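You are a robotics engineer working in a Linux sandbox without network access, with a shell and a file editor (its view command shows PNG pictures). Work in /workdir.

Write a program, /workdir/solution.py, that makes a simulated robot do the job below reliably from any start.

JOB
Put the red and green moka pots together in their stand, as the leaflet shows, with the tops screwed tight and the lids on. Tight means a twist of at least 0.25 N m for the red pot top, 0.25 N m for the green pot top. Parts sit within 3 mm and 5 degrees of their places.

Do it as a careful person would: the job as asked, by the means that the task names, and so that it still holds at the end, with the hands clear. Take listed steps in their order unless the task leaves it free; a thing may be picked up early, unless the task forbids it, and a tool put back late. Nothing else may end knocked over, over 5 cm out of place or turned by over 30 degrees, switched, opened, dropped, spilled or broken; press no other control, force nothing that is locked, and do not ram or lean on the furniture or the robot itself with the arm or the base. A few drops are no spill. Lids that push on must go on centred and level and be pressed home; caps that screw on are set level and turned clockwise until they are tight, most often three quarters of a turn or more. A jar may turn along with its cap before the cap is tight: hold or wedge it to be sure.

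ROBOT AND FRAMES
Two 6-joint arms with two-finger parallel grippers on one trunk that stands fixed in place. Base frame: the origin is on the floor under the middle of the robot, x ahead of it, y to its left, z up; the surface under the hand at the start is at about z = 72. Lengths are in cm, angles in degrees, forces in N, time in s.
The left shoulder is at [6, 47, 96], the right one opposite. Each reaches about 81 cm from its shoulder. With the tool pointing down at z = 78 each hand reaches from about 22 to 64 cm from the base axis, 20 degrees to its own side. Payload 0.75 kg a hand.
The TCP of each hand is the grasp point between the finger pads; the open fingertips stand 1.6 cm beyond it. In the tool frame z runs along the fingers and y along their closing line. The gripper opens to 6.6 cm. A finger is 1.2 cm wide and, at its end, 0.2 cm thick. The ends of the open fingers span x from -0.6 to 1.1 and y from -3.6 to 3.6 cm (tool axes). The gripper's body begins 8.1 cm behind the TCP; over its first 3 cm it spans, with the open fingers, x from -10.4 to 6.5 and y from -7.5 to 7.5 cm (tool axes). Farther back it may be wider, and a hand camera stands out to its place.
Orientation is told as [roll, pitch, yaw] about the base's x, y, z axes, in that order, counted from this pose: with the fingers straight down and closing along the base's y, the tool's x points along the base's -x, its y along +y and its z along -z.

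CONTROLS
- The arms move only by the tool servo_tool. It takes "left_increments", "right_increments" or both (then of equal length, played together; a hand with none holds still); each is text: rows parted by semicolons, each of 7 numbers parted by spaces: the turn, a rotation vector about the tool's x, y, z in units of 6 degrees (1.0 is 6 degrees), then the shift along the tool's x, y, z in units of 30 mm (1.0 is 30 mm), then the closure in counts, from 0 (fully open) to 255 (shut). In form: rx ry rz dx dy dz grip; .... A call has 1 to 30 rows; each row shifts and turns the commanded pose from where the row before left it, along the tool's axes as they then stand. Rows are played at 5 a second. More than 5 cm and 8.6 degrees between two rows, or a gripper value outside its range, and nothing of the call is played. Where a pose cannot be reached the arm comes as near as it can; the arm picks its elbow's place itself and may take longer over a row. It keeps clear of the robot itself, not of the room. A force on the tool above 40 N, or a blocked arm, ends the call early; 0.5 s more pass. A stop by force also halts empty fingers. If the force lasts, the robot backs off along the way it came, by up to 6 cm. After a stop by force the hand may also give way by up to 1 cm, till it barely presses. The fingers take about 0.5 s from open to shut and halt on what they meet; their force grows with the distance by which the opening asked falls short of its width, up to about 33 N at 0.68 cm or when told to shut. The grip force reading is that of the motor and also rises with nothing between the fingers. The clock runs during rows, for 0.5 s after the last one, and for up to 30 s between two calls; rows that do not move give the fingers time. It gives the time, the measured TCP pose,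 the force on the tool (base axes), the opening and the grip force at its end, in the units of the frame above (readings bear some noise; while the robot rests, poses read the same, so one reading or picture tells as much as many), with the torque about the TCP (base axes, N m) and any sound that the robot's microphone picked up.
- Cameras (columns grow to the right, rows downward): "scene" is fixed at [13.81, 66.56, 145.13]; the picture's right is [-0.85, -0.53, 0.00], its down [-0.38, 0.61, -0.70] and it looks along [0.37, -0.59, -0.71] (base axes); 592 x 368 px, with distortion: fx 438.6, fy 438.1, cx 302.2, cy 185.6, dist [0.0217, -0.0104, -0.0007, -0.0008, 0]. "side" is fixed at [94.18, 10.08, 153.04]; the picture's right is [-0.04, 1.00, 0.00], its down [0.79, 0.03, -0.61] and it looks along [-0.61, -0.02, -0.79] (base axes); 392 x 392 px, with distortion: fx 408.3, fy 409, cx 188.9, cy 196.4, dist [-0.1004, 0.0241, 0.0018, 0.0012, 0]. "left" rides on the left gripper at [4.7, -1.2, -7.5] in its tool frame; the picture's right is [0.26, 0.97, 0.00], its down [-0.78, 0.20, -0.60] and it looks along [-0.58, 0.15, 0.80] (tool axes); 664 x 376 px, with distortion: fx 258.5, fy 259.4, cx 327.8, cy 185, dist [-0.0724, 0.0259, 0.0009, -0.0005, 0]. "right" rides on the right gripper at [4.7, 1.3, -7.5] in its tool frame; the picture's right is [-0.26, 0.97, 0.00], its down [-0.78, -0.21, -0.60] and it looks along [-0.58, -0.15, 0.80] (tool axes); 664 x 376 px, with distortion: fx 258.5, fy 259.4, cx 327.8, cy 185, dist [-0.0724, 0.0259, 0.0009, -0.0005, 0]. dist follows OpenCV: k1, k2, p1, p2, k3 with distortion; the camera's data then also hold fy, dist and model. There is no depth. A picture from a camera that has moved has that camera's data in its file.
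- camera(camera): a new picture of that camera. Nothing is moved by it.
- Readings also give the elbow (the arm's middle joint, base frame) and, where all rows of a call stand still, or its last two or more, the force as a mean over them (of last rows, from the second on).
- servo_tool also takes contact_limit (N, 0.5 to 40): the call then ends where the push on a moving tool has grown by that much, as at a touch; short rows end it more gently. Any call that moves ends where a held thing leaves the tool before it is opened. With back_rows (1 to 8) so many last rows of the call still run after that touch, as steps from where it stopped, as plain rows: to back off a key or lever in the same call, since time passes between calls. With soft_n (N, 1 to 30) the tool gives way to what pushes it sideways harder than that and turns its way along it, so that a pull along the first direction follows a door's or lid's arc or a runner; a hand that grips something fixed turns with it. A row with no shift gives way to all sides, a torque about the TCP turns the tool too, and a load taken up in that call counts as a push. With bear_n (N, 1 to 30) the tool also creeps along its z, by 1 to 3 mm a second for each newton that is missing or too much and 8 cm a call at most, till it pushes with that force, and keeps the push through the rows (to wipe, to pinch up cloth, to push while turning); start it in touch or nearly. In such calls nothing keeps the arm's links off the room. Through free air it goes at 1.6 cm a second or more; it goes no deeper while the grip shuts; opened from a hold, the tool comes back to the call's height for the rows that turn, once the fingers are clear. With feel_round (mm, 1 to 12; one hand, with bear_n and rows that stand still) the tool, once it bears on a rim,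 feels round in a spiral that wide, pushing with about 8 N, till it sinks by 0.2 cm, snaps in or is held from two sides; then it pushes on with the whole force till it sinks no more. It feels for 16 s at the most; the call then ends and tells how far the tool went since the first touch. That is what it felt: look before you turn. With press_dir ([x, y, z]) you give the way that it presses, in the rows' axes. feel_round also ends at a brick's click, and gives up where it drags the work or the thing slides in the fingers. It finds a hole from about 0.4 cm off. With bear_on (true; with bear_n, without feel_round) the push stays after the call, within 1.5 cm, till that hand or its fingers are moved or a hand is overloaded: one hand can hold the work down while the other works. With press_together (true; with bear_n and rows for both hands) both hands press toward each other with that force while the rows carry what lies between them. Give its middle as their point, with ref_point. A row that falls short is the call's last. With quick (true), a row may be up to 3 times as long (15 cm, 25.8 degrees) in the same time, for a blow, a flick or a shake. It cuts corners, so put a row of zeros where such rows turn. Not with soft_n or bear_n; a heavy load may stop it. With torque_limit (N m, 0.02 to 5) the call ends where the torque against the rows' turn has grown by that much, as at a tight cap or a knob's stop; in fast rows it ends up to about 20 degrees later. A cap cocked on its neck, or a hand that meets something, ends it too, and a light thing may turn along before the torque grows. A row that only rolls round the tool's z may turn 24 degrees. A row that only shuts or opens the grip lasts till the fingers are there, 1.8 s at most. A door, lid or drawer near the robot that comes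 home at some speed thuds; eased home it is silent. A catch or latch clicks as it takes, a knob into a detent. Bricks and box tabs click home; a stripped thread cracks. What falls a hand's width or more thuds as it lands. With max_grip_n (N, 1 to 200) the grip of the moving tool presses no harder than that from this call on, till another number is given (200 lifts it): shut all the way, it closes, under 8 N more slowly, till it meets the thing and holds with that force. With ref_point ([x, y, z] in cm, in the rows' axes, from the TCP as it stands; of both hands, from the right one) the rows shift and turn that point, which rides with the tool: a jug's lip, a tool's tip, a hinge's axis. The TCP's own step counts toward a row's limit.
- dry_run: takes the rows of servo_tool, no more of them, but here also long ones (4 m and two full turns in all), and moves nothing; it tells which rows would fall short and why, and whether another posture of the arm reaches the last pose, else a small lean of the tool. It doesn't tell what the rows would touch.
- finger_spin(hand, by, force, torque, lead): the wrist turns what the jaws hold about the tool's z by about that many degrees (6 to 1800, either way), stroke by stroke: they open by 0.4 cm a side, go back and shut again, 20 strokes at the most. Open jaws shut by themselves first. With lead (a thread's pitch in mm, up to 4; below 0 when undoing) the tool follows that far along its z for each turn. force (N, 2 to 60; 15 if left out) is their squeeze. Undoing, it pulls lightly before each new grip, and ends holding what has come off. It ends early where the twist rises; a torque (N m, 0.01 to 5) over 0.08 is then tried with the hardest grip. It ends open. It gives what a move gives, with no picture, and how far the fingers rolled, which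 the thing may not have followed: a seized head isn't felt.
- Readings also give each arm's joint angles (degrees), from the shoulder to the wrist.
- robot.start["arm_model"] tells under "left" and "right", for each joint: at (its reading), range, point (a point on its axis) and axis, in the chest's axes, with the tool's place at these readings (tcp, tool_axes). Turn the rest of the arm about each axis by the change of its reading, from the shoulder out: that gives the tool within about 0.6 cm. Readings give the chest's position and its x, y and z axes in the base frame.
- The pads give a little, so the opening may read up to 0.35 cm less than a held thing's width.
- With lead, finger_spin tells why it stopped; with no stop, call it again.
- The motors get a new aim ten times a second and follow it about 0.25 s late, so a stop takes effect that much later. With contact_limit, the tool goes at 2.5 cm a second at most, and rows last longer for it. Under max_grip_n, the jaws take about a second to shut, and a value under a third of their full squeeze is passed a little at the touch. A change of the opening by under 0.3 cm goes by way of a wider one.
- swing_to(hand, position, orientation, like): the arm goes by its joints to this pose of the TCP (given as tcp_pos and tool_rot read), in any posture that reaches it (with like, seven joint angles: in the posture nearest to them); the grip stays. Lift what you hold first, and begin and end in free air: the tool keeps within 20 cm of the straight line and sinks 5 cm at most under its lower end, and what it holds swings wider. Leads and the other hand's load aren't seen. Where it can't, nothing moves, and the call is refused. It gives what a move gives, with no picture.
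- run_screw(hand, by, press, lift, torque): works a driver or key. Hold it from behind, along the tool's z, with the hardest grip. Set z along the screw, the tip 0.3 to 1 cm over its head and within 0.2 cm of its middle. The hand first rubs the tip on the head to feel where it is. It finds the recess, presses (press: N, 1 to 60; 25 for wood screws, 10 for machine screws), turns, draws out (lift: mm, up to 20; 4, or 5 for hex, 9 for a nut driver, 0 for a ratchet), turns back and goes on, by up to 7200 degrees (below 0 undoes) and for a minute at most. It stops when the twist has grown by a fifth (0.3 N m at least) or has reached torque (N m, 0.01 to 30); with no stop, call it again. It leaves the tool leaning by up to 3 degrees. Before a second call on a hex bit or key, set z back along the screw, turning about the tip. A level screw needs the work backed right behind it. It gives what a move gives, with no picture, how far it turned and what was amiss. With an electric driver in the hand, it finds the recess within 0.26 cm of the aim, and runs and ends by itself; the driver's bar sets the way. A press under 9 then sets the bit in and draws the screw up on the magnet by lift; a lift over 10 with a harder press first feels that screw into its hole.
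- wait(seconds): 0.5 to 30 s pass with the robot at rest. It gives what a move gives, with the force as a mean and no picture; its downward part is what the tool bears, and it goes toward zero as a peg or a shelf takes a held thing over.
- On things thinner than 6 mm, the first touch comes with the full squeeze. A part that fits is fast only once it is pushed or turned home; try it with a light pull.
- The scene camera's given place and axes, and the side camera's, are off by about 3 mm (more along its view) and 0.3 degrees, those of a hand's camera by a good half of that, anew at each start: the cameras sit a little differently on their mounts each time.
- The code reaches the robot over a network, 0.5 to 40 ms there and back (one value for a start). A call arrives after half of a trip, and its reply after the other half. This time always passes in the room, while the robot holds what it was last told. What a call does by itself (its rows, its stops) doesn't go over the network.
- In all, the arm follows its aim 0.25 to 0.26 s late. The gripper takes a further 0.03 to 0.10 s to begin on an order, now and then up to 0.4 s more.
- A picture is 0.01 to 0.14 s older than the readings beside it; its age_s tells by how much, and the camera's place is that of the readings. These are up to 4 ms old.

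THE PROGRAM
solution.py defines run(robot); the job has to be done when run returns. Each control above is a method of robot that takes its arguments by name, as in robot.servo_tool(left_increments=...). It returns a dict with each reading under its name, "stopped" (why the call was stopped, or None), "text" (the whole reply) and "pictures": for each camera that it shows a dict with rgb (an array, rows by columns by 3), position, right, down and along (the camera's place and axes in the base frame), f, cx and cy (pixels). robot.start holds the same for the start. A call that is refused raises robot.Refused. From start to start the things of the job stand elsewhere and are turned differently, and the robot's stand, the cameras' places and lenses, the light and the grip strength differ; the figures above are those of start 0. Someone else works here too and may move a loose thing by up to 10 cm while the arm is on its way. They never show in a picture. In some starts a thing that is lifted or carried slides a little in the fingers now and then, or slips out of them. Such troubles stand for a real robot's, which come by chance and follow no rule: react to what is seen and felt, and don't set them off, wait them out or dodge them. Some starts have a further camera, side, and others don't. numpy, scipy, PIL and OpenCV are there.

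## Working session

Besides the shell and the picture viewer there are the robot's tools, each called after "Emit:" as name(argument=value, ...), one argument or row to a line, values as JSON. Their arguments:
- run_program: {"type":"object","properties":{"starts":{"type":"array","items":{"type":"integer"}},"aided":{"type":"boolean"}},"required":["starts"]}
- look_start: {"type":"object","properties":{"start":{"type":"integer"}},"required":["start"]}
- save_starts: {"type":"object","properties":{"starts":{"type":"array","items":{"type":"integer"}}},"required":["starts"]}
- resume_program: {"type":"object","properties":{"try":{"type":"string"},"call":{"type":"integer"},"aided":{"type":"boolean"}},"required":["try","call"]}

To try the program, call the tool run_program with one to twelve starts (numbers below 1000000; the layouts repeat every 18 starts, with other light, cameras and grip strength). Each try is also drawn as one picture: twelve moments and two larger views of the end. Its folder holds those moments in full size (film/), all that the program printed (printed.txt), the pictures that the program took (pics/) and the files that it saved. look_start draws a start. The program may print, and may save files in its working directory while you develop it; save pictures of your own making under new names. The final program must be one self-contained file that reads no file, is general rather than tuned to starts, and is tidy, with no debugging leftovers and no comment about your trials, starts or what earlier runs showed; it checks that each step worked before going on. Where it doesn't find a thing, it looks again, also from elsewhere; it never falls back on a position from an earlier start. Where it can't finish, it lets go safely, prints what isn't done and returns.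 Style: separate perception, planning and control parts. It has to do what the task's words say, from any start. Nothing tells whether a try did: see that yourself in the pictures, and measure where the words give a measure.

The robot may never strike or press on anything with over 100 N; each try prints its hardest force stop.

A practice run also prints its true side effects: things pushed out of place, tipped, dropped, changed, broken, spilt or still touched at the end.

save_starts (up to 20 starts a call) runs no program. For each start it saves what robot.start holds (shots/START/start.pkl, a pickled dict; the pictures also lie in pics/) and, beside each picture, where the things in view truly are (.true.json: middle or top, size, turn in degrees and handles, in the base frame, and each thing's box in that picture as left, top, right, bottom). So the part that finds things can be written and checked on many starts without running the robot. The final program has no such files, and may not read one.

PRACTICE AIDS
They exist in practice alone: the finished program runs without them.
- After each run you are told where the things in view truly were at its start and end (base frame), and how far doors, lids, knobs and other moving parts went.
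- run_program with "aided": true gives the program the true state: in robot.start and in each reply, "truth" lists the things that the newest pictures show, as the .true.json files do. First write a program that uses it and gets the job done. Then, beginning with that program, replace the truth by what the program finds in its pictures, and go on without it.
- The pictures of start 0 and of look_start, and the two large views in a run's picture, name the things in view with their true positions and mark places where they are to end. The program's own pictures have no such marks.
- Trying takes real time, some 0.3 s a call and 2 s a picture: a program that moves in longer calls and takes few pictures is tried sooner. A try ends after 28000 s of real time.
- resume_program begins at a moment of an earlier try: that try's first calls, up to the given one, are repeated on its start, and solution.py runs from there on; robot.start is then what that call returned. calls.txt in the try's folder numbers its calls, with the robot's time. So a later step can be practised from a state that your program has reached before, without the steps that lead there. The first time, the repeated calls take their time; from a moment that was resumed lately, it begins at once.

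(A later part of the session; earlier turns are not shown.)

Emit:
run_program(
  starts=[52,36,38,39],
  aided=true,
)

```text
start 52: the program ran to its end; ended at 999 s after 980 calls; force stops 0; side effects: none; picture: runs/024_start52/film.png
truly, at the start (base frame, cm): pot stand middle [40.2, 23.0, 74.4], turned -90.0 degrees; large boiler middle [28.6, 36.6, 76.3], turned -90.0 degrees; large filled funnel middle [53.8, 20.1, 75.9], turned 148.0 degrees; large gasket middle [29.8, 19.0, 73.6], turned -122.0 degrees; large filter plate middle [51.1, 37.0, 74.5], turned -90.0 degrees; red pot lid middle [28.4, 48.2, 74.7], turned 149.0 degrees; small boiler middle [30.2, 10.3, 75.9], turned -32.0 degrees; small filled funnel middle [54.1, 27.1, 75.5], turned -178.0 degrees; small gasket middle [28.6, 27.4, 73.6], turned -90.0 degrees; small filter plate middle [51.3, 9.0, 74.5], turned -90.0 degrees; green pot lid middle [29.8, -1.1, 74.7], turned -18.0 degrees; red pot top middle [41.5, 45.5, 76.9], turned 125.0 degrees; green pot top middle [42.7, 5.1, 76.4], turned 106.0 degrees; walnut divider middle [32.7, -17.5, 73.0], turned -90.0 degrees; walnut divider middle [50.0, -17.5, 73.0], turned -90.0 degrees; moka parts board middle [39.7, 23.0, 73.4], turned -90.0 degrees
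truly, at the end (base frame, cm): pot stand middle [39.8, 23.2, 74.4], turned -91.0 degrees; large boiler middle [39.9, 29.3, 77.8], turned -121.0 degrees; large filled funnel middle [39.9, 29.4, 78.3], turned 125.0 degrees; large gasket middle [39.9, 29.4, 81.0], turned -134.0 degrees; large filter plate middle [39.9, 29.4, 81.8], turned -133.0 degrees; red pot lid middle [40.0, 29.3, 87.9], turned 118.0 degrees; small boiler middle [39.8, 17.3, 77.4], turned -29.0 degrees; small filled funnel middle [39.9, 17.4, 77.9], turned 148.0 degrees; small gasket middle [39.8, 17.4, 80.2], turned -107.0 degrees; small filter plate middle [39.9, 17.4, 81.0], turned -108.0 degrees; green pot lid middle [39.9, 17.4, 86.1], turned 10.0 degrees; red pot top middle [39.8, 30.9, 83.3], turned -87.0 degrees; green pot top middle [39.7, 18.9, 82.0], turned -86.0 degrees; yellow bar cloth middle [30.3, 60.5, 74.1]; red napkin middle [46.1, 59.3, 73.6]; moka parts board middle [39.6, 23.0, 73.4], turned -90.0 degrees
Both pots are put together.
calls 980 pics 83 t 998.8 real 1251

start 36: the program ran to its end; ended at 1124 s after 1044 calls; force stops 0; side effects: none; picture: runs/024_start36/film.png
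truly, at the start (base frame, cm): pot stand middle [44.9, 9.1, 74.4], turned -90.0 degrees; large boiler middle [33.3, 22.7, 76.3], turned -90.0 degrees; large filled funnel middle [57.7, 32.9, 75.9], turned -165.0 degrees; large gasket middle [33.4, 4.5, 73.6], turned -90.0 degrees; large filter plate middle [55.8, 23.1, 74.5], turned -90.0 degrees; red pot lid middle [31.0, 32.5, 74.7], turned -89.0 degrees; small boiler middle [36.0, -4.4, 75.9], turned -176.0 degrees; small filled funnel middle [55.4, -13.8, 75.5], turned 5.0 degrees; small gasket middle [33.3, 13.5, 73.6], turned -90.0 degrees; small filter plate middle [55.9, -4.9, 74.5], turned -90.0 degrees; green pot lid middle [35.3, -14.2, 74.7], turned 121.0 degrees; red pot top middle [45.8, 30.1, 76.9], turned -180.0 degrees; green pot top middle [46.1, -11.9, 76.4], turned -180.0 degrees; moka parts board middle [44.4, 9.1, 73.4], turned -90.0 degrees; walnut divider middle [37.7, -32.5, 73.0], turned -90.0 degrees; walnut divider middle [55.0, -32.5, 73.0], turned -90.0 degrees
truly, at the end (base frame, cm): pot stand middle [41.3, 10.0, 74.4], turned -91.0 degrees; large boiler middle [41.5, 16.0, 77.8], turned -113.0 degrees; large filled funnel middle [41.5, 16.0, 78.3], turned 143.0 degrees; large gasket middle [41.5, 16.0, 81.0], turned -152.0 degrees; large filter plate middle [41.5, 16.0, 81.8], turned -135.0 degrees; red pot lid middle [41.5, 16.0, 87.9], turned -100.0 degrees; small boiler middle [41.3, 3.9, 77.4], turned 112.0 degrees; small filled funnel middle [41.3, 3.9, 77.9], turned -69.0 degrees; small gasket middle [41.3, 3.9, 80.2], turned 122.0 degrees; small filter plate middle [41.3, 3.8, 81.0], turned -179.0 degrees; green pot lid middle [41.3, 3.9, 86.1], turned 129.0 degrees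; red pot top middle [41.5, 17.6, 83.3], turned -89.0 degrees; green pot top middle [41.0, 5.5, 82.0], turned -82.0 degrees; yellow bar cloth middle [35.3, 45.5, 74.1]; walnut divider middle [37.7, -32.5, 73.0], turned -90.0 degrees; red napkin middle [51.1, 44.3, 73.6]
Both pots are put together.
calls 1044 pics 86 t 1123.7 real 1382

start 38: the program ran to its end; ended at 616 s after 489 calls; force stops 0; side effects: none; picture: runs/024_start38/film.png
truly, at the start (base frame, cm): pot stand middle [43.0, -2.2, 74.4], turned 87.0 degrees; large boiler middle [32.6, 12.9, 76.3], turned -91.0 degrees; large filled funnel middle [57.3, -7.9, 75.9], turned 125.0 degrees; large gasket middle [36.6, 21.9, 73.6], turned -100.0 degrees; large filter plate middle [55.1, 13.0, 74.5], turned -91.0 degrees; red pot lid middle [41.7, 14.0, 74.7], turned -177.0 degrees; small boiler middle [31.1, -10.5, 75.9], turned -55.0 degrees; small filled funnel middle [51.7, 0.6, 75.5], turned -69.0 degrees; small gasket middle [30.4, 3.5, 73.6], turned 92.0 degrees; small filter plate middle [54.9, -15.0, 74.5], turned -91.0 degrees; green pot lid middle [30.4, -22.0, 74.7], turned -173.0 degrees; red pot top middle [56.2, 20.6, 76.9], turned 172.0 degrees; green pot top middle [50.5, -24.0, 76.4], turned -17.0 degrees; moka parts board middle [43.5, -0.9, 73.4], turned -91.0 degrees; walnut divider middle [37.7, -42.5, 73.0], turned -90.0 degrees; yellow bar cloth middle [35.4, 35.4, 74.1]
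truly, at the end (base frame, cm): pot stand middle [39.7, -0.7, 74.4], turned 86.0 degrees; large boiler middle [49.9, 0.4, 76.3], turned -101.0 degrees; large filled funnel middle [50.0, 0.3, 76.9], turned 132.0 degrees; large gasket middle [50.0, 0.3, 79.5], turned -124.0 degrees; large filter plate middle [55.1, 13.0, 74.5], turned -91.0 degrees; red pot lid middle [41.7, 14.1, 74.7], turned -177.0 degrees; small boiler middle [40.3, 5.4, 77.4], turned -52.0 degrees; small filled funnel middle [40.3, 5.4, 78.0], turned -74.0 degrees; small gasket middle [30.4, 3.6, 73.6], turned 92.0 degrees; small filter plate middle [54.9, -15.0, 74.5], turned -91.0 degrees; green pot lid middle [30.4, -21.9, 74.7], turned -173.0 degrees; red pot top middle [56.2, 20.6, 76.9], turned 172.0 degrees; green pot top middle [50.5, -24.0, 76.4], turned -17.0 degrees; yellow bar cloth middle [35.4, 35.4, 74.1]; walnut divider middle [37.7, -42.5, 73.0], turned -90.0 degrees; red napkin middle [51.1, 34.2, 73.6]
Setback: the large gasket didn't go in
Setback: the large gasket isn't in the hand as it was
Setback: the large gasket didn't stay where it was put
Stopped: the large gasket can't be found
Not done: the large gasket isn't in its place; the large plate isn't in its place; the large top isn't in its place; the large lid isn't in its place; the small gasket isn't in its place; the small plate isn't in its place; the small top isn't in its place; the small lid isn't in its place
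calls 489 pics 98 t 615.9 real 751

start 39: the program ran to its end; ended at 1165 s after 1033 calls; force stops 0; side effects: none; picture: runs/024_start39/film.png
truly, at the start (base frame, cm): pot stand middle [40.2, 12.5, 74.4], turned -89.0 degrees; large boiler middle [28.4, 26.0, 76.3], turned -89.0 degrees; large filled funnel middle [49.2, 8.0, 75.9], turned 37.0 degrees; large gasket middle [52.1, -8.7, 73.6], turned 132.0 degrees; large filter plate middle [50.9, 26.7, 74.5], turned -89.0 degrees; red pot lid middle [28.2, 35.3, 74.7], turned -89.0 degrees; small boiler middle [27.8, 4.9, 75.9], turned -59.0 degrees; small filled funnel middle [51.1, 17.7, 75.5], turned -89.0 degrees; small gasket middle [27.2, 13.4, 73.6], turned 28.0 degrees; small filter plate middle [51.5, -1.3, 74.5], turned -89.0 degrees; green pot lid middle [29.2, -10.7, 74.7], turned -89.0 degrees; red pot top middle [39.0, 32.2, 76.9], turned 0.0 degrees; green pot top middle [40.7, -5.9, 76.4], turned -116.0 degrees; moka parts board middle [39.7, 12.5, 73.4], turned -89.0 degrees; walnut divider middle [32.7, -27.5, 73.0], turned -90.0 degrees; moka leaflet middle [71.9, 7.4, 85.3], turned -92.0 degrees
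truly, at the end (base frame, cm): pot stand middle [39.7, 17.3, 74.4], turned -95.0 degrees; large boiler middle [40.2, 23.2, 77.8], turned 74.0 degrees; large filled funnel middle [40.2, 23.2, 78.3], turned -161.0 degrees; large gasket middle [40.2, 23.2, 81.0], turned -28.0 degrees; large filter plate middle [40.2, 23.1, 81.8], turned 51.0 degrees; red pot lid middle [28.2, 35.3, 74.7], turned -89.0 degrees; small boiler middle [39.2, 11.4, 77.4], turned 142.0 degrees; small filled funnel middle [39.1, 11.4, 77.9], turned 80.0 degrees; small gasket middle [39.1, 11.5, 80.2], turned -140.0 degrees; small filter plate middle [39.1, 11.5, 81.0], turned 109.0 degrees; green pot lid middle [29.1, -10.7, 74.7], turned -89.0 degrees; red pot top middle [40.1, 24.8, 83.3], turned -88.0 degrees; green pot top middle [38.6, 12.9, 82.0], turned -70.0 degrees; yellow bar cloth middle [30.4, 50.4, 74.1]; red napkin middle [46.1, 49.2, 73.6]; walnut divider middle [32.7, -27.5, 73.0], turned -90.0 degrees
Setback: the small top isn't where it was
Setback: the small top isn't where it was
Stopped: the stand can't be found
Not done: the large lid isn't in its place; the small lid isn't in its place
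calls 1033 pics 135 t 1164.9 real 1394
```

```bash
cd /workdir; cp -r src /tmp/src_024; awk '/pick large top/{f=1} f' runs/024_start52/log.txt | grep -v "settle\|rise" | cut -c1-215
```

```text
pick large top left lean 0 yaw -50->-28 cost 0.3 spot None
  [56 #470] step/pick large top [40.26 46.81 73.34] d [ 0.03  0.03 -0.  ] tilt [-0.1  0.2] sup 0.79 seen 1.00  | true [40.6 46.8 73.2] off [-0.32 -0.    0.14] t0 y125.0
  sink left 0.01 9 [ 0.04 -0.03] p [40.24 46.82 79.94] F [2.5, -0.7, 5.0] M [0.0, 0.25, 0.05] w 6.59 0.0
  grip (0.0, 30) p [40.21 46.82 79.9 ] F [1.3, -1.4, 8.5] M [-0.06, 0.21, 0.05] w 6.05 33.5 
  [57 #486] measure_hold/measure_hold large top [40.38 46.84 73.31] d [ 0.12  0.04 -0.02] tilt [-0.5 -0. ] sup 0.68 seen 0.72  | true [40.6 46.8 73.2] off [-0.2   0.03  0.11] t0 y125.0
    grasp [-0.09  0.15  6.59] [ 0.2 -0.4]
== step at call 490 t 480 real 553
  [58 #492] measure_hold/measure_hold large top [42.94 35.56 84.36] d [-0.09  0.01  0.05] tilt [ 2.6 -1.6] sup 0.74 seen 0.69  | true [43.4 35.4 83.8] off [-0.49  0.2   0.56] t3 y143.0
    grasp [-0.    0.12  6.54] [-2.1 -0.4]
  [58 #492] line_up/measure_base large plate [39.88 29.05 81.28] d [-0.09 -0.09 -0.01] tilt [ 0. -0.] sup 0.76 seen 0.94  | true [40.2 29.1 81.2] off [-0.32 -0.05  0.08] t0 y-104.0
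  sink left 0.65 14 [-0.05 -0.04] p [39.68 29.1  86.72] F [3.6, -1.2, 11.2] M [0.21, 0.13, 0.06] w 5.98 30.7
  grip (6.6,) p [39.82 29.41 86.7 ] F [-0.7, -1.4, 1.1] M [-0.09, -0.01, 0.04] w 6.62 0.0 
  [59 #522] put_in_place/let_go large top [39.81 29.11 80.17] d [-0.12  0.02 -0.01] tilt [0.1 0.4] sup 0.81 seen 1.00  | true [40.1 29.1 80. ] off [-0.33  0.02  0.17] t0 y142.0
== step at call 522 t 507 real 595
  [60 #524] screw/look_at_top large top [39.82 29.14 80.15] d [ 0.   -0.02  0.01] tilt [ 0.1 -0.3] sup 0.77 seen 1.00  | true [40.1 29.1 80. ] off [-0.32  0.05  0.15] t0 y142.0
  sink left 0.01 17 [0.02 0.05] p [39.82 29.05 84.01] F [0.5, -1.7, 4.8] M [0.13, 0.19, -0.01] w 6.62 0.0
  grip (0.0, 200) p [39.85 29.04 83.97] F [-3.2, 1.6, 7.3] M [-0.1, -0.19, -0.03] w 5.81 32.9 
  press 11.0 1 p [39.85 29.05 83.96] F [1.5, -1.7, 16.5] M [-0.1, 0.12, 0.03] w 5.81 33.5 tilt 0.2
  roll 331 did 330 {'torque_limit': 0.12} # 547 p [39.78 29.1  83.66] F [0.0, 0.0, 12.0] M [-0.19, -0.07, 0.16] w 5.79 32.6 tilt 0.1 
  grip (6.6,) p [39.93 29.35 83.7 ] F [-2.7, -0.4, 0.5] M [-0.09, -0.09, 0.01] w 6.61 0.0 
  [61 #565] screw/look_at_top large top [39.75 29.14 79.91] d [-0.08  0.04 -0.24] tilt [0.2 0.2] sup 0.81 seen 1.00  | true [40.1 29.2 79.8] off [-0.36 -0.06  0.11] t0 y173.0
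  sink left -0.03 16 [ 0.14 -0.11] p [39.64 29.28 83.73] F [-0.4, 0.8, 2.8] M [0.01, 0.16, 0.02] w 6.61 0.2
  grip (0.0, 200) p [39.66 29.21 83.75] F [0.7, -1.2, 8.8] M [0.36, 0.25, 0.02] w 5.76 32.9 
  press 11.0 2 p [39.67 29.2  83.7 ] F [-1.7, 0.0, 17.7] M [0.12, 0.18, 0.05] w 5.75 32.7 tilt 0.2
  roll 217 did 217 {'torque_limit': 0.12} # 587 p [39.75 29.19 83.49] F [-3.1, -0.1, 13.0] M [-0.14, -0.48, 0.21] w 5.75 32.8 tilt 0.3 
  grip (6.6,) p [39.85 29.49 83.52] F [-4.1, 1.6, -0.3] M [-0.17, -0.2, 0.02] w 6.62 0.0 
  [62 #605] screw/look_at_top large top [39.76 29.23 79.71] d [-0.01  0.06 -0.2 ] tilt [-0.1  0. ] sup 0.78 seen 1.00  | true [40.1 29.2 79.6] off [-0.29  0.04  0.11] t0 y-44.0
  sink left 0.06 16 [0.01 0.02] p [39.74 29.21 83.62] F [2.1, -1.2, 4.5] M [0.16, 0.2, 0.0] w 6.62 0.0
  grip (0.0, 200) p [39.71 29.22 83.59] F [-0.3, -0.9, 6.2] M [0.03, 0.02, 0.05] w 5.87 32.6 
  press 11.0 1 p [39.71 29.2  83.57] F [3.6, -1.8, 17.3] M [-0.1, 0.18, 0.06] w 5.87 32.8 tilt 0.1
  roll 329 did 10 {'torque_limit': 0.12} # 627 p [39.74 29.21 83.57] F [2.7, -2.2, 1.1] M [0.04, 0.18, -0.18] w 5.87 33.3 tilt 0.2 stopped in row 3 (left hand): the torque grew by the amount asked; the commanded pos
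  press 21.0 3 p [39.74 29.22 83.46] F [4.3, -2.5, 25.4] M [0.13, 0.21, -0.02] w 5.86 32.6 tilt 0.1
  roll 7 did 6 {'rest': 2} # 631 p [39.73 29.24 83.45] F [-1.5, 1.4, 28.4] M [0.17, -0.36, 0.32] w 5.86 32.4 tilt 0.2 
  roll 7 did 6 {'rest': 2} # 632 p [39.73 29.24 83.44] F [-0.5, 0.2, 28.8] M [0.06, -0.3, 0.46] w 5.86 32.8 tilt 0.2 
  roll 23 did 21 {} # 634 p [39.72 29.17 83.5 ] F [-1.4, 0.0, 0.4] M [-0.09, -0.07, 0.11] w 5.86 32.4 tilt 0.3 
  grip (6.6,) p [39.71 29.17 83.5 ] F [2.2, -0.9, 0.9] M [0.07, 0.01, 0.02] w 6.61 0.1 
  [63 #651] screw/look_at_top large top [39.74 29.26 79.69] d [-0.    0.03 -0.02] tilt [-0.2 -0.4] sup 0.77 seen 1.00  | true [40.  29.2 79.6] off [-0.27  0.05  0.09] t0 y-86.0
== step at call 651 t 650 real 813
pick small top left lean 0 yaw -68->-41 cost 0.1 spot None
  [64 #654] step/pick small top [42.1   6.67 73.38] d [ 0.13 -0.14  0.12] tilt [-0.1  0.4] sup 0.80 seen 1.00  | true [42.3  6.7 73.2] off [-0.15 -0.07  0.18] t0 y106.0
  sink left 0.05 8 [0.02 0.06] p [42.1   6.61 79.04] F [-0.2, -0.5, 3.6] M [0.25, 0.14, 0.03] w 6.61 0.1
  grip (0.0, 30) p [42.09  6.59 79.03] F [-2.6, 3.2, 6.4] M [-0.04, 0.12, -0.01] w 5.26 33.0 
  [65 #670] measure_hold/measure_hold small top [42.13  6.68 73.38] d [ 0.02  0.01 -0.01] tilt [0.1 0.6] sup 0.56 seen 0.70  | true [42.3  6.7 73.2] off [-0.13 -0.06  0.18] t0 y106.0
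    grasp [0.06 0.09 5.65] [0.5 0. ]
== step at call 676 t 675 real 838
  [66 #678] measure_hold/measure_hold small top [44.79 19.61 83.31] d [ 0.04 -0.07 -0.02] tilt [ 0.2 -0.3] sup 0.70 seen 0.71  | true [45.  19.6 83.1] off [-0.24  0.02  0.21] t1 y132.0
    grasp [-0.02  0.06  5.67] [0.8 0.1]
  [66 #678] line_up/measure_base small plate [40.07 17.07 80.52] d [-0.23  0.1   0.04] tilt [0. 0.] sup 0.69 seen 0.90  | true [40.3 17.1 80.4] off [-0.23 -0.03  0.12] t0 y-91.0
  sink left 0.65 14 [-0.02  0.04] p [40.09 16.94 85.06] F [-0.9, 1.7, 9.9] M [0.26, 0.24, 0.03] w 5.23 32.5
  grip (6.6,) p [40.16 16.93 85.07] F [-2.6, 2.7, 2.6] M [0.07, 0.19, 0.03] w 6.62 0.1 
  [67 #716] put_in_place/let_go small top [39.95 17.23 79.39] d [-0.14  0.2  -0.  ] tilt [-0. -0.] sup 0.85 seen 1.00  | true [40.2 17.2 79.2] off [-0.2   0.02  0.19] t0 y131.0
== step at call 716 t 709 real 875
  [68 #718] screw/look_at_top small top [39.93 17.23 79.38] d [-0.01 -0.01  0.05] tilt [ 0.  -0.2] sup 0.85 seen 1.00  | true [40.2 17.2 79.2] off [-0.22  0.02  0.18] t0 y131.0
  sink left 0.07 14 [ 0.04 -0.1 ] p [39.91 17.3  82.31] F [-0.4, 0.9, 3.7] M [0.18, 0.22, 0.06] w 6.62 0.1
  grip (0.0, 200) p [39.9  17.28 82.29] F [-1.0, 0.0, 5.8] M [0.2, 0.04, 0.0] w 5.14 33.5 
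  press 11.0 1 p [39.88 17.27 82.26] F [-2.2, 2.1, 18.2] M [0.27, 0.01, 0.01] w 5.14 33.1 tilt 0.4
  roll 330 did 329 {'torque_limit': 0.12} # 737 p [39.79 17.25 81.96] F [-3.4, 1.6, 14.5] M [-0.25, -0.3, 0.1] w 5.14 33.2 tilt 0.4 
  grip (6.5,) p [39.85 17.27 81.99] F [-3.2, 0.7, 2.4] M [0.15, 0.25, 0.05] w 6.55 0.0 
  [69 #756] screw/look_at_top small top [39.89 17.25 79.11] d [-0.05  0.04 -0.27] tilt [-0.   0.1] sup 0.85 seen 1.00  | true [40.1 17.2 79. ] off [-0.18  0.08  0.11] t0 y163.0
  sink left -0.07 15 [ 0.13 -0.05] p [39.76 17.3  81.89] F [-0.5, 0.6, 2.8] M [0.2, 0.19, -0.05] w 6.55 0.0
  grip (0.0, 200) p [39.77 17.19 81.81] F [3.9, -2.9, 8.4] M [0.37, 0.16, 0.01] w 5.17 32.8 
  press 11.0 2 p [39.75 17.18 81.78] F [0.6, -1.2, 16.6] M [0.13, 0.07, 0.02] w 5.17 33.1 tilt 0.1
  roll 216 did 215 {'torque_limit': 0.12} # 778 p [39.82 17.16 81.59] F [0.7, 0.8, 12.8] M [-0.12, 0.01, 0.17] w 5.16 32.6 tilt 0.1 
  grip (6.5,) p [39.91 17.19 81.64] F [-3.6, 4.4, 2.2] M [0.02, 0.1, 0.01] w 6.45 0.1 
  [70 #797] screw/look_at_top small top [39.77 17.25 78.97] d [-0.12 -0.01 -0.14] tilt [ 0.  -0.1] sup 0.88 seen 1.00  | true [40.1 17.2 78.8] off [-0.29  0.03  0.17] t0 y-53.0
  sink left -0.06 15 [0.09 0.08] p [39.69 17.17 81.77] F [0.3, 1.1, 2.8] M [-0.03, -0.1, -0.05] w 6.45 0.0
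  grip (0.0, 200) p [39.7  17.17 81.75] F [0.0, 1.0, 5.9] M [-0.26, -0.07, -0.03] w 5.19 33.6 
  press 11.0 1 p [39.72 17.18 81.72] F [3.3, -1.7, 17.5] M [-0.11, 0.08, 0.07] w 5.19 33.0 tilt 0.2
  roll 331 did 8 {'torque_limit': 0.12} # 816 p [39.72 17.2  81.68] F [-2.1, 2.5, 2.6] M [-0.27, -0.03, -0.17] w 5.21 32.8 tilt 0.1 stopped in row 3 (left hand): the torque grew by the amount asked; the commanded po
  press 21.0 4 p [39.67 17.26 81.24] F [2.6, -1.9, 25.3] M [0.16, 0.16, -0.04] w 5.19 33.1 tilt 0.3
  roll 7 did 6 {'rest': 2} # 821 p [39.61 17.42 80.81] F [2.2, -0.8, 20.3] M [-0.08, -0.23, 0.08] w 5.08 30.2 tilt 0.8 
  roll 7 did 7 {'rest': 2} # 822 p [39.63 17.41 80.8 ] F [3.5, -2.2, 23.0] M [0.17, -0.09, 0.16] w 5.08 30.1 tilt 0.8 
  roll 7 did 7 {'rest': 2} # 823 p [39.64 17.42 80.78] F [4.7, -4.8, 23.4] M [0.15, -0.04, 0.23] w 5.08 30.0 tilt 0.7 
  roll 7 did 7 {'rest': 2} # 824 p [39.64 17.42 80.76] F [8.2, -6.2, 22.3] M [0.13, -0.02, 0.32] w 5.08 30.7 tilt 0.7 
  roll 7 did 7 {'rest': 2} # 825 p [39.63 17.43 80.76] F [2.0, -0.5, 20.5] M [-0.29, -0.42, 0.36] w 5.08 30.0 tilt 0.7 
  roll 7 did 6 {'rest': 2} # 826 p [39.64 17.44 80.75] F [-0.8, 2.5, 18.1] M [-0.34, -0.45, 0.43] w 5.08 30.2 tilt 0.7 
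  roll 284 did 282 {} # 829 p [39.48 17.29 80.82] F [-0.6, -0.4, 0.9] M [-0.1, -0.07, 0.14] w 5.08 29.8 tilt 1.1 
  grip (6.5,) p [39.52 17.32 80.84] F [-1.6, 1.4, 0.0] M [-0.21, -0.13, 0.0] w 6.51 0.1 
  [71 #847] screw/look_at_top small top [39.57 17.3  78.89] d [-0.2   0.06 -0.08] tilt [-0.1  0. ] sup 0.83 seen 1.00  | true [39.9 17.3 78.8] off [-0.28 -0.02  0.09] t0 y-14.0
  sink left -0.06 15 [-0.01 -0.1 ] p [39.57 17.4  81.68] F [-0.4, 0.5, 2.8] M [0.23, 0.24, -0.03] w 6.51 0.0
  grip (0.0, 200) p [39.57 17.38 81.65] F [-4.6, 3.2, 3.4] M [-0.18, -0.22, -0.01] w 5.19 32.3 
  roll 73 did 72 {} # 867 p [39.59 17.29 81.66] F [-4.6, 2.8, 5.3] M [0.15, 0.13, 0.17] w 5.19 33.0 tilt 0.1 
  grip (6.5,) p [39.62 17.26 81.49] F [-8.3, 8.7, 0.8] M [-0.15, -0.24, -0.08] w 6.48 0.1 
  [72 #886] screw/look_at_top small top [39.53 17.35 78.92] d [-0.02  0.06  0.02] tilt [0.2 0. ] sup 0.87 seen 1.00  | true [39.8 17.3 78.8] off [-0.28  0.05  0.12] t0 y-86.0
== step at call 886 t 903 real 1146
pick large lid left lean 0 yaw 3->-28 cost 0.0 spot None
  [73 #888] step/pick large lid [28.02 48.22 73.31] d [-0.01  0.05  0.02] tilt [0.4 0. ] sup 1.00 seen 0.86  | true [28.4 48.2 73.2] off [-0.38  0.02  0.11] t0 y149.0
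  sink left -0.02 6 [0.13 0.02] p [27.96 48.2  76.69] F [-0.7, 0.1, 4.2] M [-0.02, -0.09, 0.05] w 3.01 0.2
  grip (0.0, 20) p [27.91 48.22 76.68] F [-0.5, -0.3, 3.2] M [0.0, -0.02, -0.01] w 1.52 18.9 
  [74 #899] measure_hold/measure_hold large lid [27.98 48.27 73.3 ] d [-0.04  0.05 -0.01] tilt [0.2 0.4] sup 0.96 seen 0.61  | true [28.4 48.2 73.2] off [-0.42  0.07  0.1 ] t0 y149.0
    grasp [-0.08  0.05  3.39] [-0.1  0.3]
== step at call 903 t 921 real 1164
  [75 #905] measure_hold/measure_hold large lid [39.32 22.03 88.62] d [ 0.02 -0.    0.02] tilt [0.1 0.4] sup 0.82 seen 0.60  | true [39.6 22.  88.5] off [-0.28  0.03  0.12] t0 y118.0
    grasp [-0.09  0.06  3.37] [0.5 0.3]
  [75 #905] line_up/measure_base large top [39.62 29.39 79.69] d [-0.09  0.19  0.  ] tilt [ 0. -0.] sup 0.89 seen 1.00  | true [39.9 29.3 79.6] off [-0.26  0.09  0.09] t0 y-87.0
  sink left 0.64 6 [-0.08  0.08] p [39.62 29.28 89.8 ] F [1.2, -0.2, 13.1] M [0.09, 0.36, 0.04] w 1.46 19.3
  press 8.0 0 p [39.62 29.28 89.8 ] F [1.2, -0.2, 13.1] M [0.09, 0.36, 0.04] w 1.46 19.3 tilt 0.6
  grip (3.0,) p [39.62 29.2  89.78] F [-7.6, 4.2, 0.6] M [-0.09, -0.22, -0.05] w 2.97 0.0 
  [76 #932] put_in_place/let_go large lid [39.66 29.38 86.47] d [-0.05  0.06  0.04] tilt [0.7 0.3] sup 0.88 seen 0.82  | true [40.  29.3 86.4] off [-0.34  0.08  0.07] t0 y118.0
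== step at call 932 t 949 real 1196
pick small lid left lean 0 yaw -64->-41 cost 0.0 spot None
  [77 #934] step/pick small lid [29.64 -1.13 73.34] d [ 0.09 -0.12  0.05] tilt [0.3 0.1] sup 0.90 seen 0.91  | true [29.8 -1.1 73.2] off [-0.16 -0.03  0.14] t0 y-18.0
  sink left -0.00 5 [0.04 0.12] p [29.64 -1.29 76.73] F [1.2, -2.5, 3.1] M [0.25, 0.19, 0.01] w 2.97 0.0
  grip (0.0, 20) p [29.62 -1.18 76.62] F [-0.1, 0.1, 6.1] M [0.03, 0.13, 0.04] w 1.47 18.9 
  [78 #944] measure_hold/measure_hold small lid [29.64 -1.15 73.36] d [ 0.   -0.01  0.02] tilt [0.6 0.2] sup 0.87 seen 0.59  | true [29.8 -1.1 73.2] off [-0.16 -0.05  0.16] t0 y-18.0
    grasp [0.02 0.04 3.26] [-0.2  0.6]
== step at call 950 t 966 real 1214
  [79 #952] measure_hold/measure_hold small lid [38.53 11.3  87.  ] d [0.   0.03 0.03] tilt [ 0.4 -0.2] sup 0.78 seen 0.59  | true [38.8 11.3 86.8] off [-0.27  0.    0.2 ] t1 y10.0
    grasp [0.04 0.06 3.23] [-0.4  0.7]
  [79 #952] line_up/measure_base small top [39.54 17.4  78.93] d [-0.01  0.04  0.01] tilt [0. 0.] sup 0.83 seen 1.00  | true [39.8 17.3 78.8] off [-0.27  0.09  0.13] t0 y-86.0
  sink left 0.68 6 [-0.1  -0.01] p [39.59 17.33 87.9 ] F [-0.1, -0.5, 9.8] M [0.09, 0.26, 0.0] w 1.47 19.4
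  press 8.0 2 p [39.6  17.3  87.89] F [2.2, -1.8, 15.4] M [0.25, 0.24, 0.02] w 1.47 19.0 tilt 0.9
  grip (3.0,) p [39.58 17.25 87.89] F [-6.5, 5.6, 1.0] M [0.18, 0.11, -0.01] w 2.98 0.0 
  [80 #975] put_in_place/let_go small lid [39.61 17.38 84.67] d [-0.03 -0.03  0.  ] tilt [0.7 0.3] sup 0.91 seen 0.90  | true [39.9 17.4 84.6] off [-0.29 -0.02  0.07] t0 y10.0
== step at call 975 t 989 real 1242
== step at call 975 t 989 real 1242
pick large lid left lean 0 yaw -28->-28 cost 0.0 spot None
  [81 #977] step/pick large lid [39.68 29.38 86.44] d [ 0.02 -0.    0.05] tilt [0.5 0.2] sup 0.87 seen 0.85  | true [40.  29.3 86.4] off [-0.32  0.08  0.04] t0 y118.0
== step at call 977 t 992 real 1245
pick small lid left lean 0 yaw -41->-41 cost 0.0 spot None
  [82 #979] step/pick small lid [39.62 17.39 84.61] d [-0.    0.01  0.03] tilt [0.4 0.3] sup 0.90 seen 0.92  | true [39.9 17.4 84.6] off [-0.28 -0.01  0.01] t0 y10.0
== step at call 979 t 995 real 1248
```

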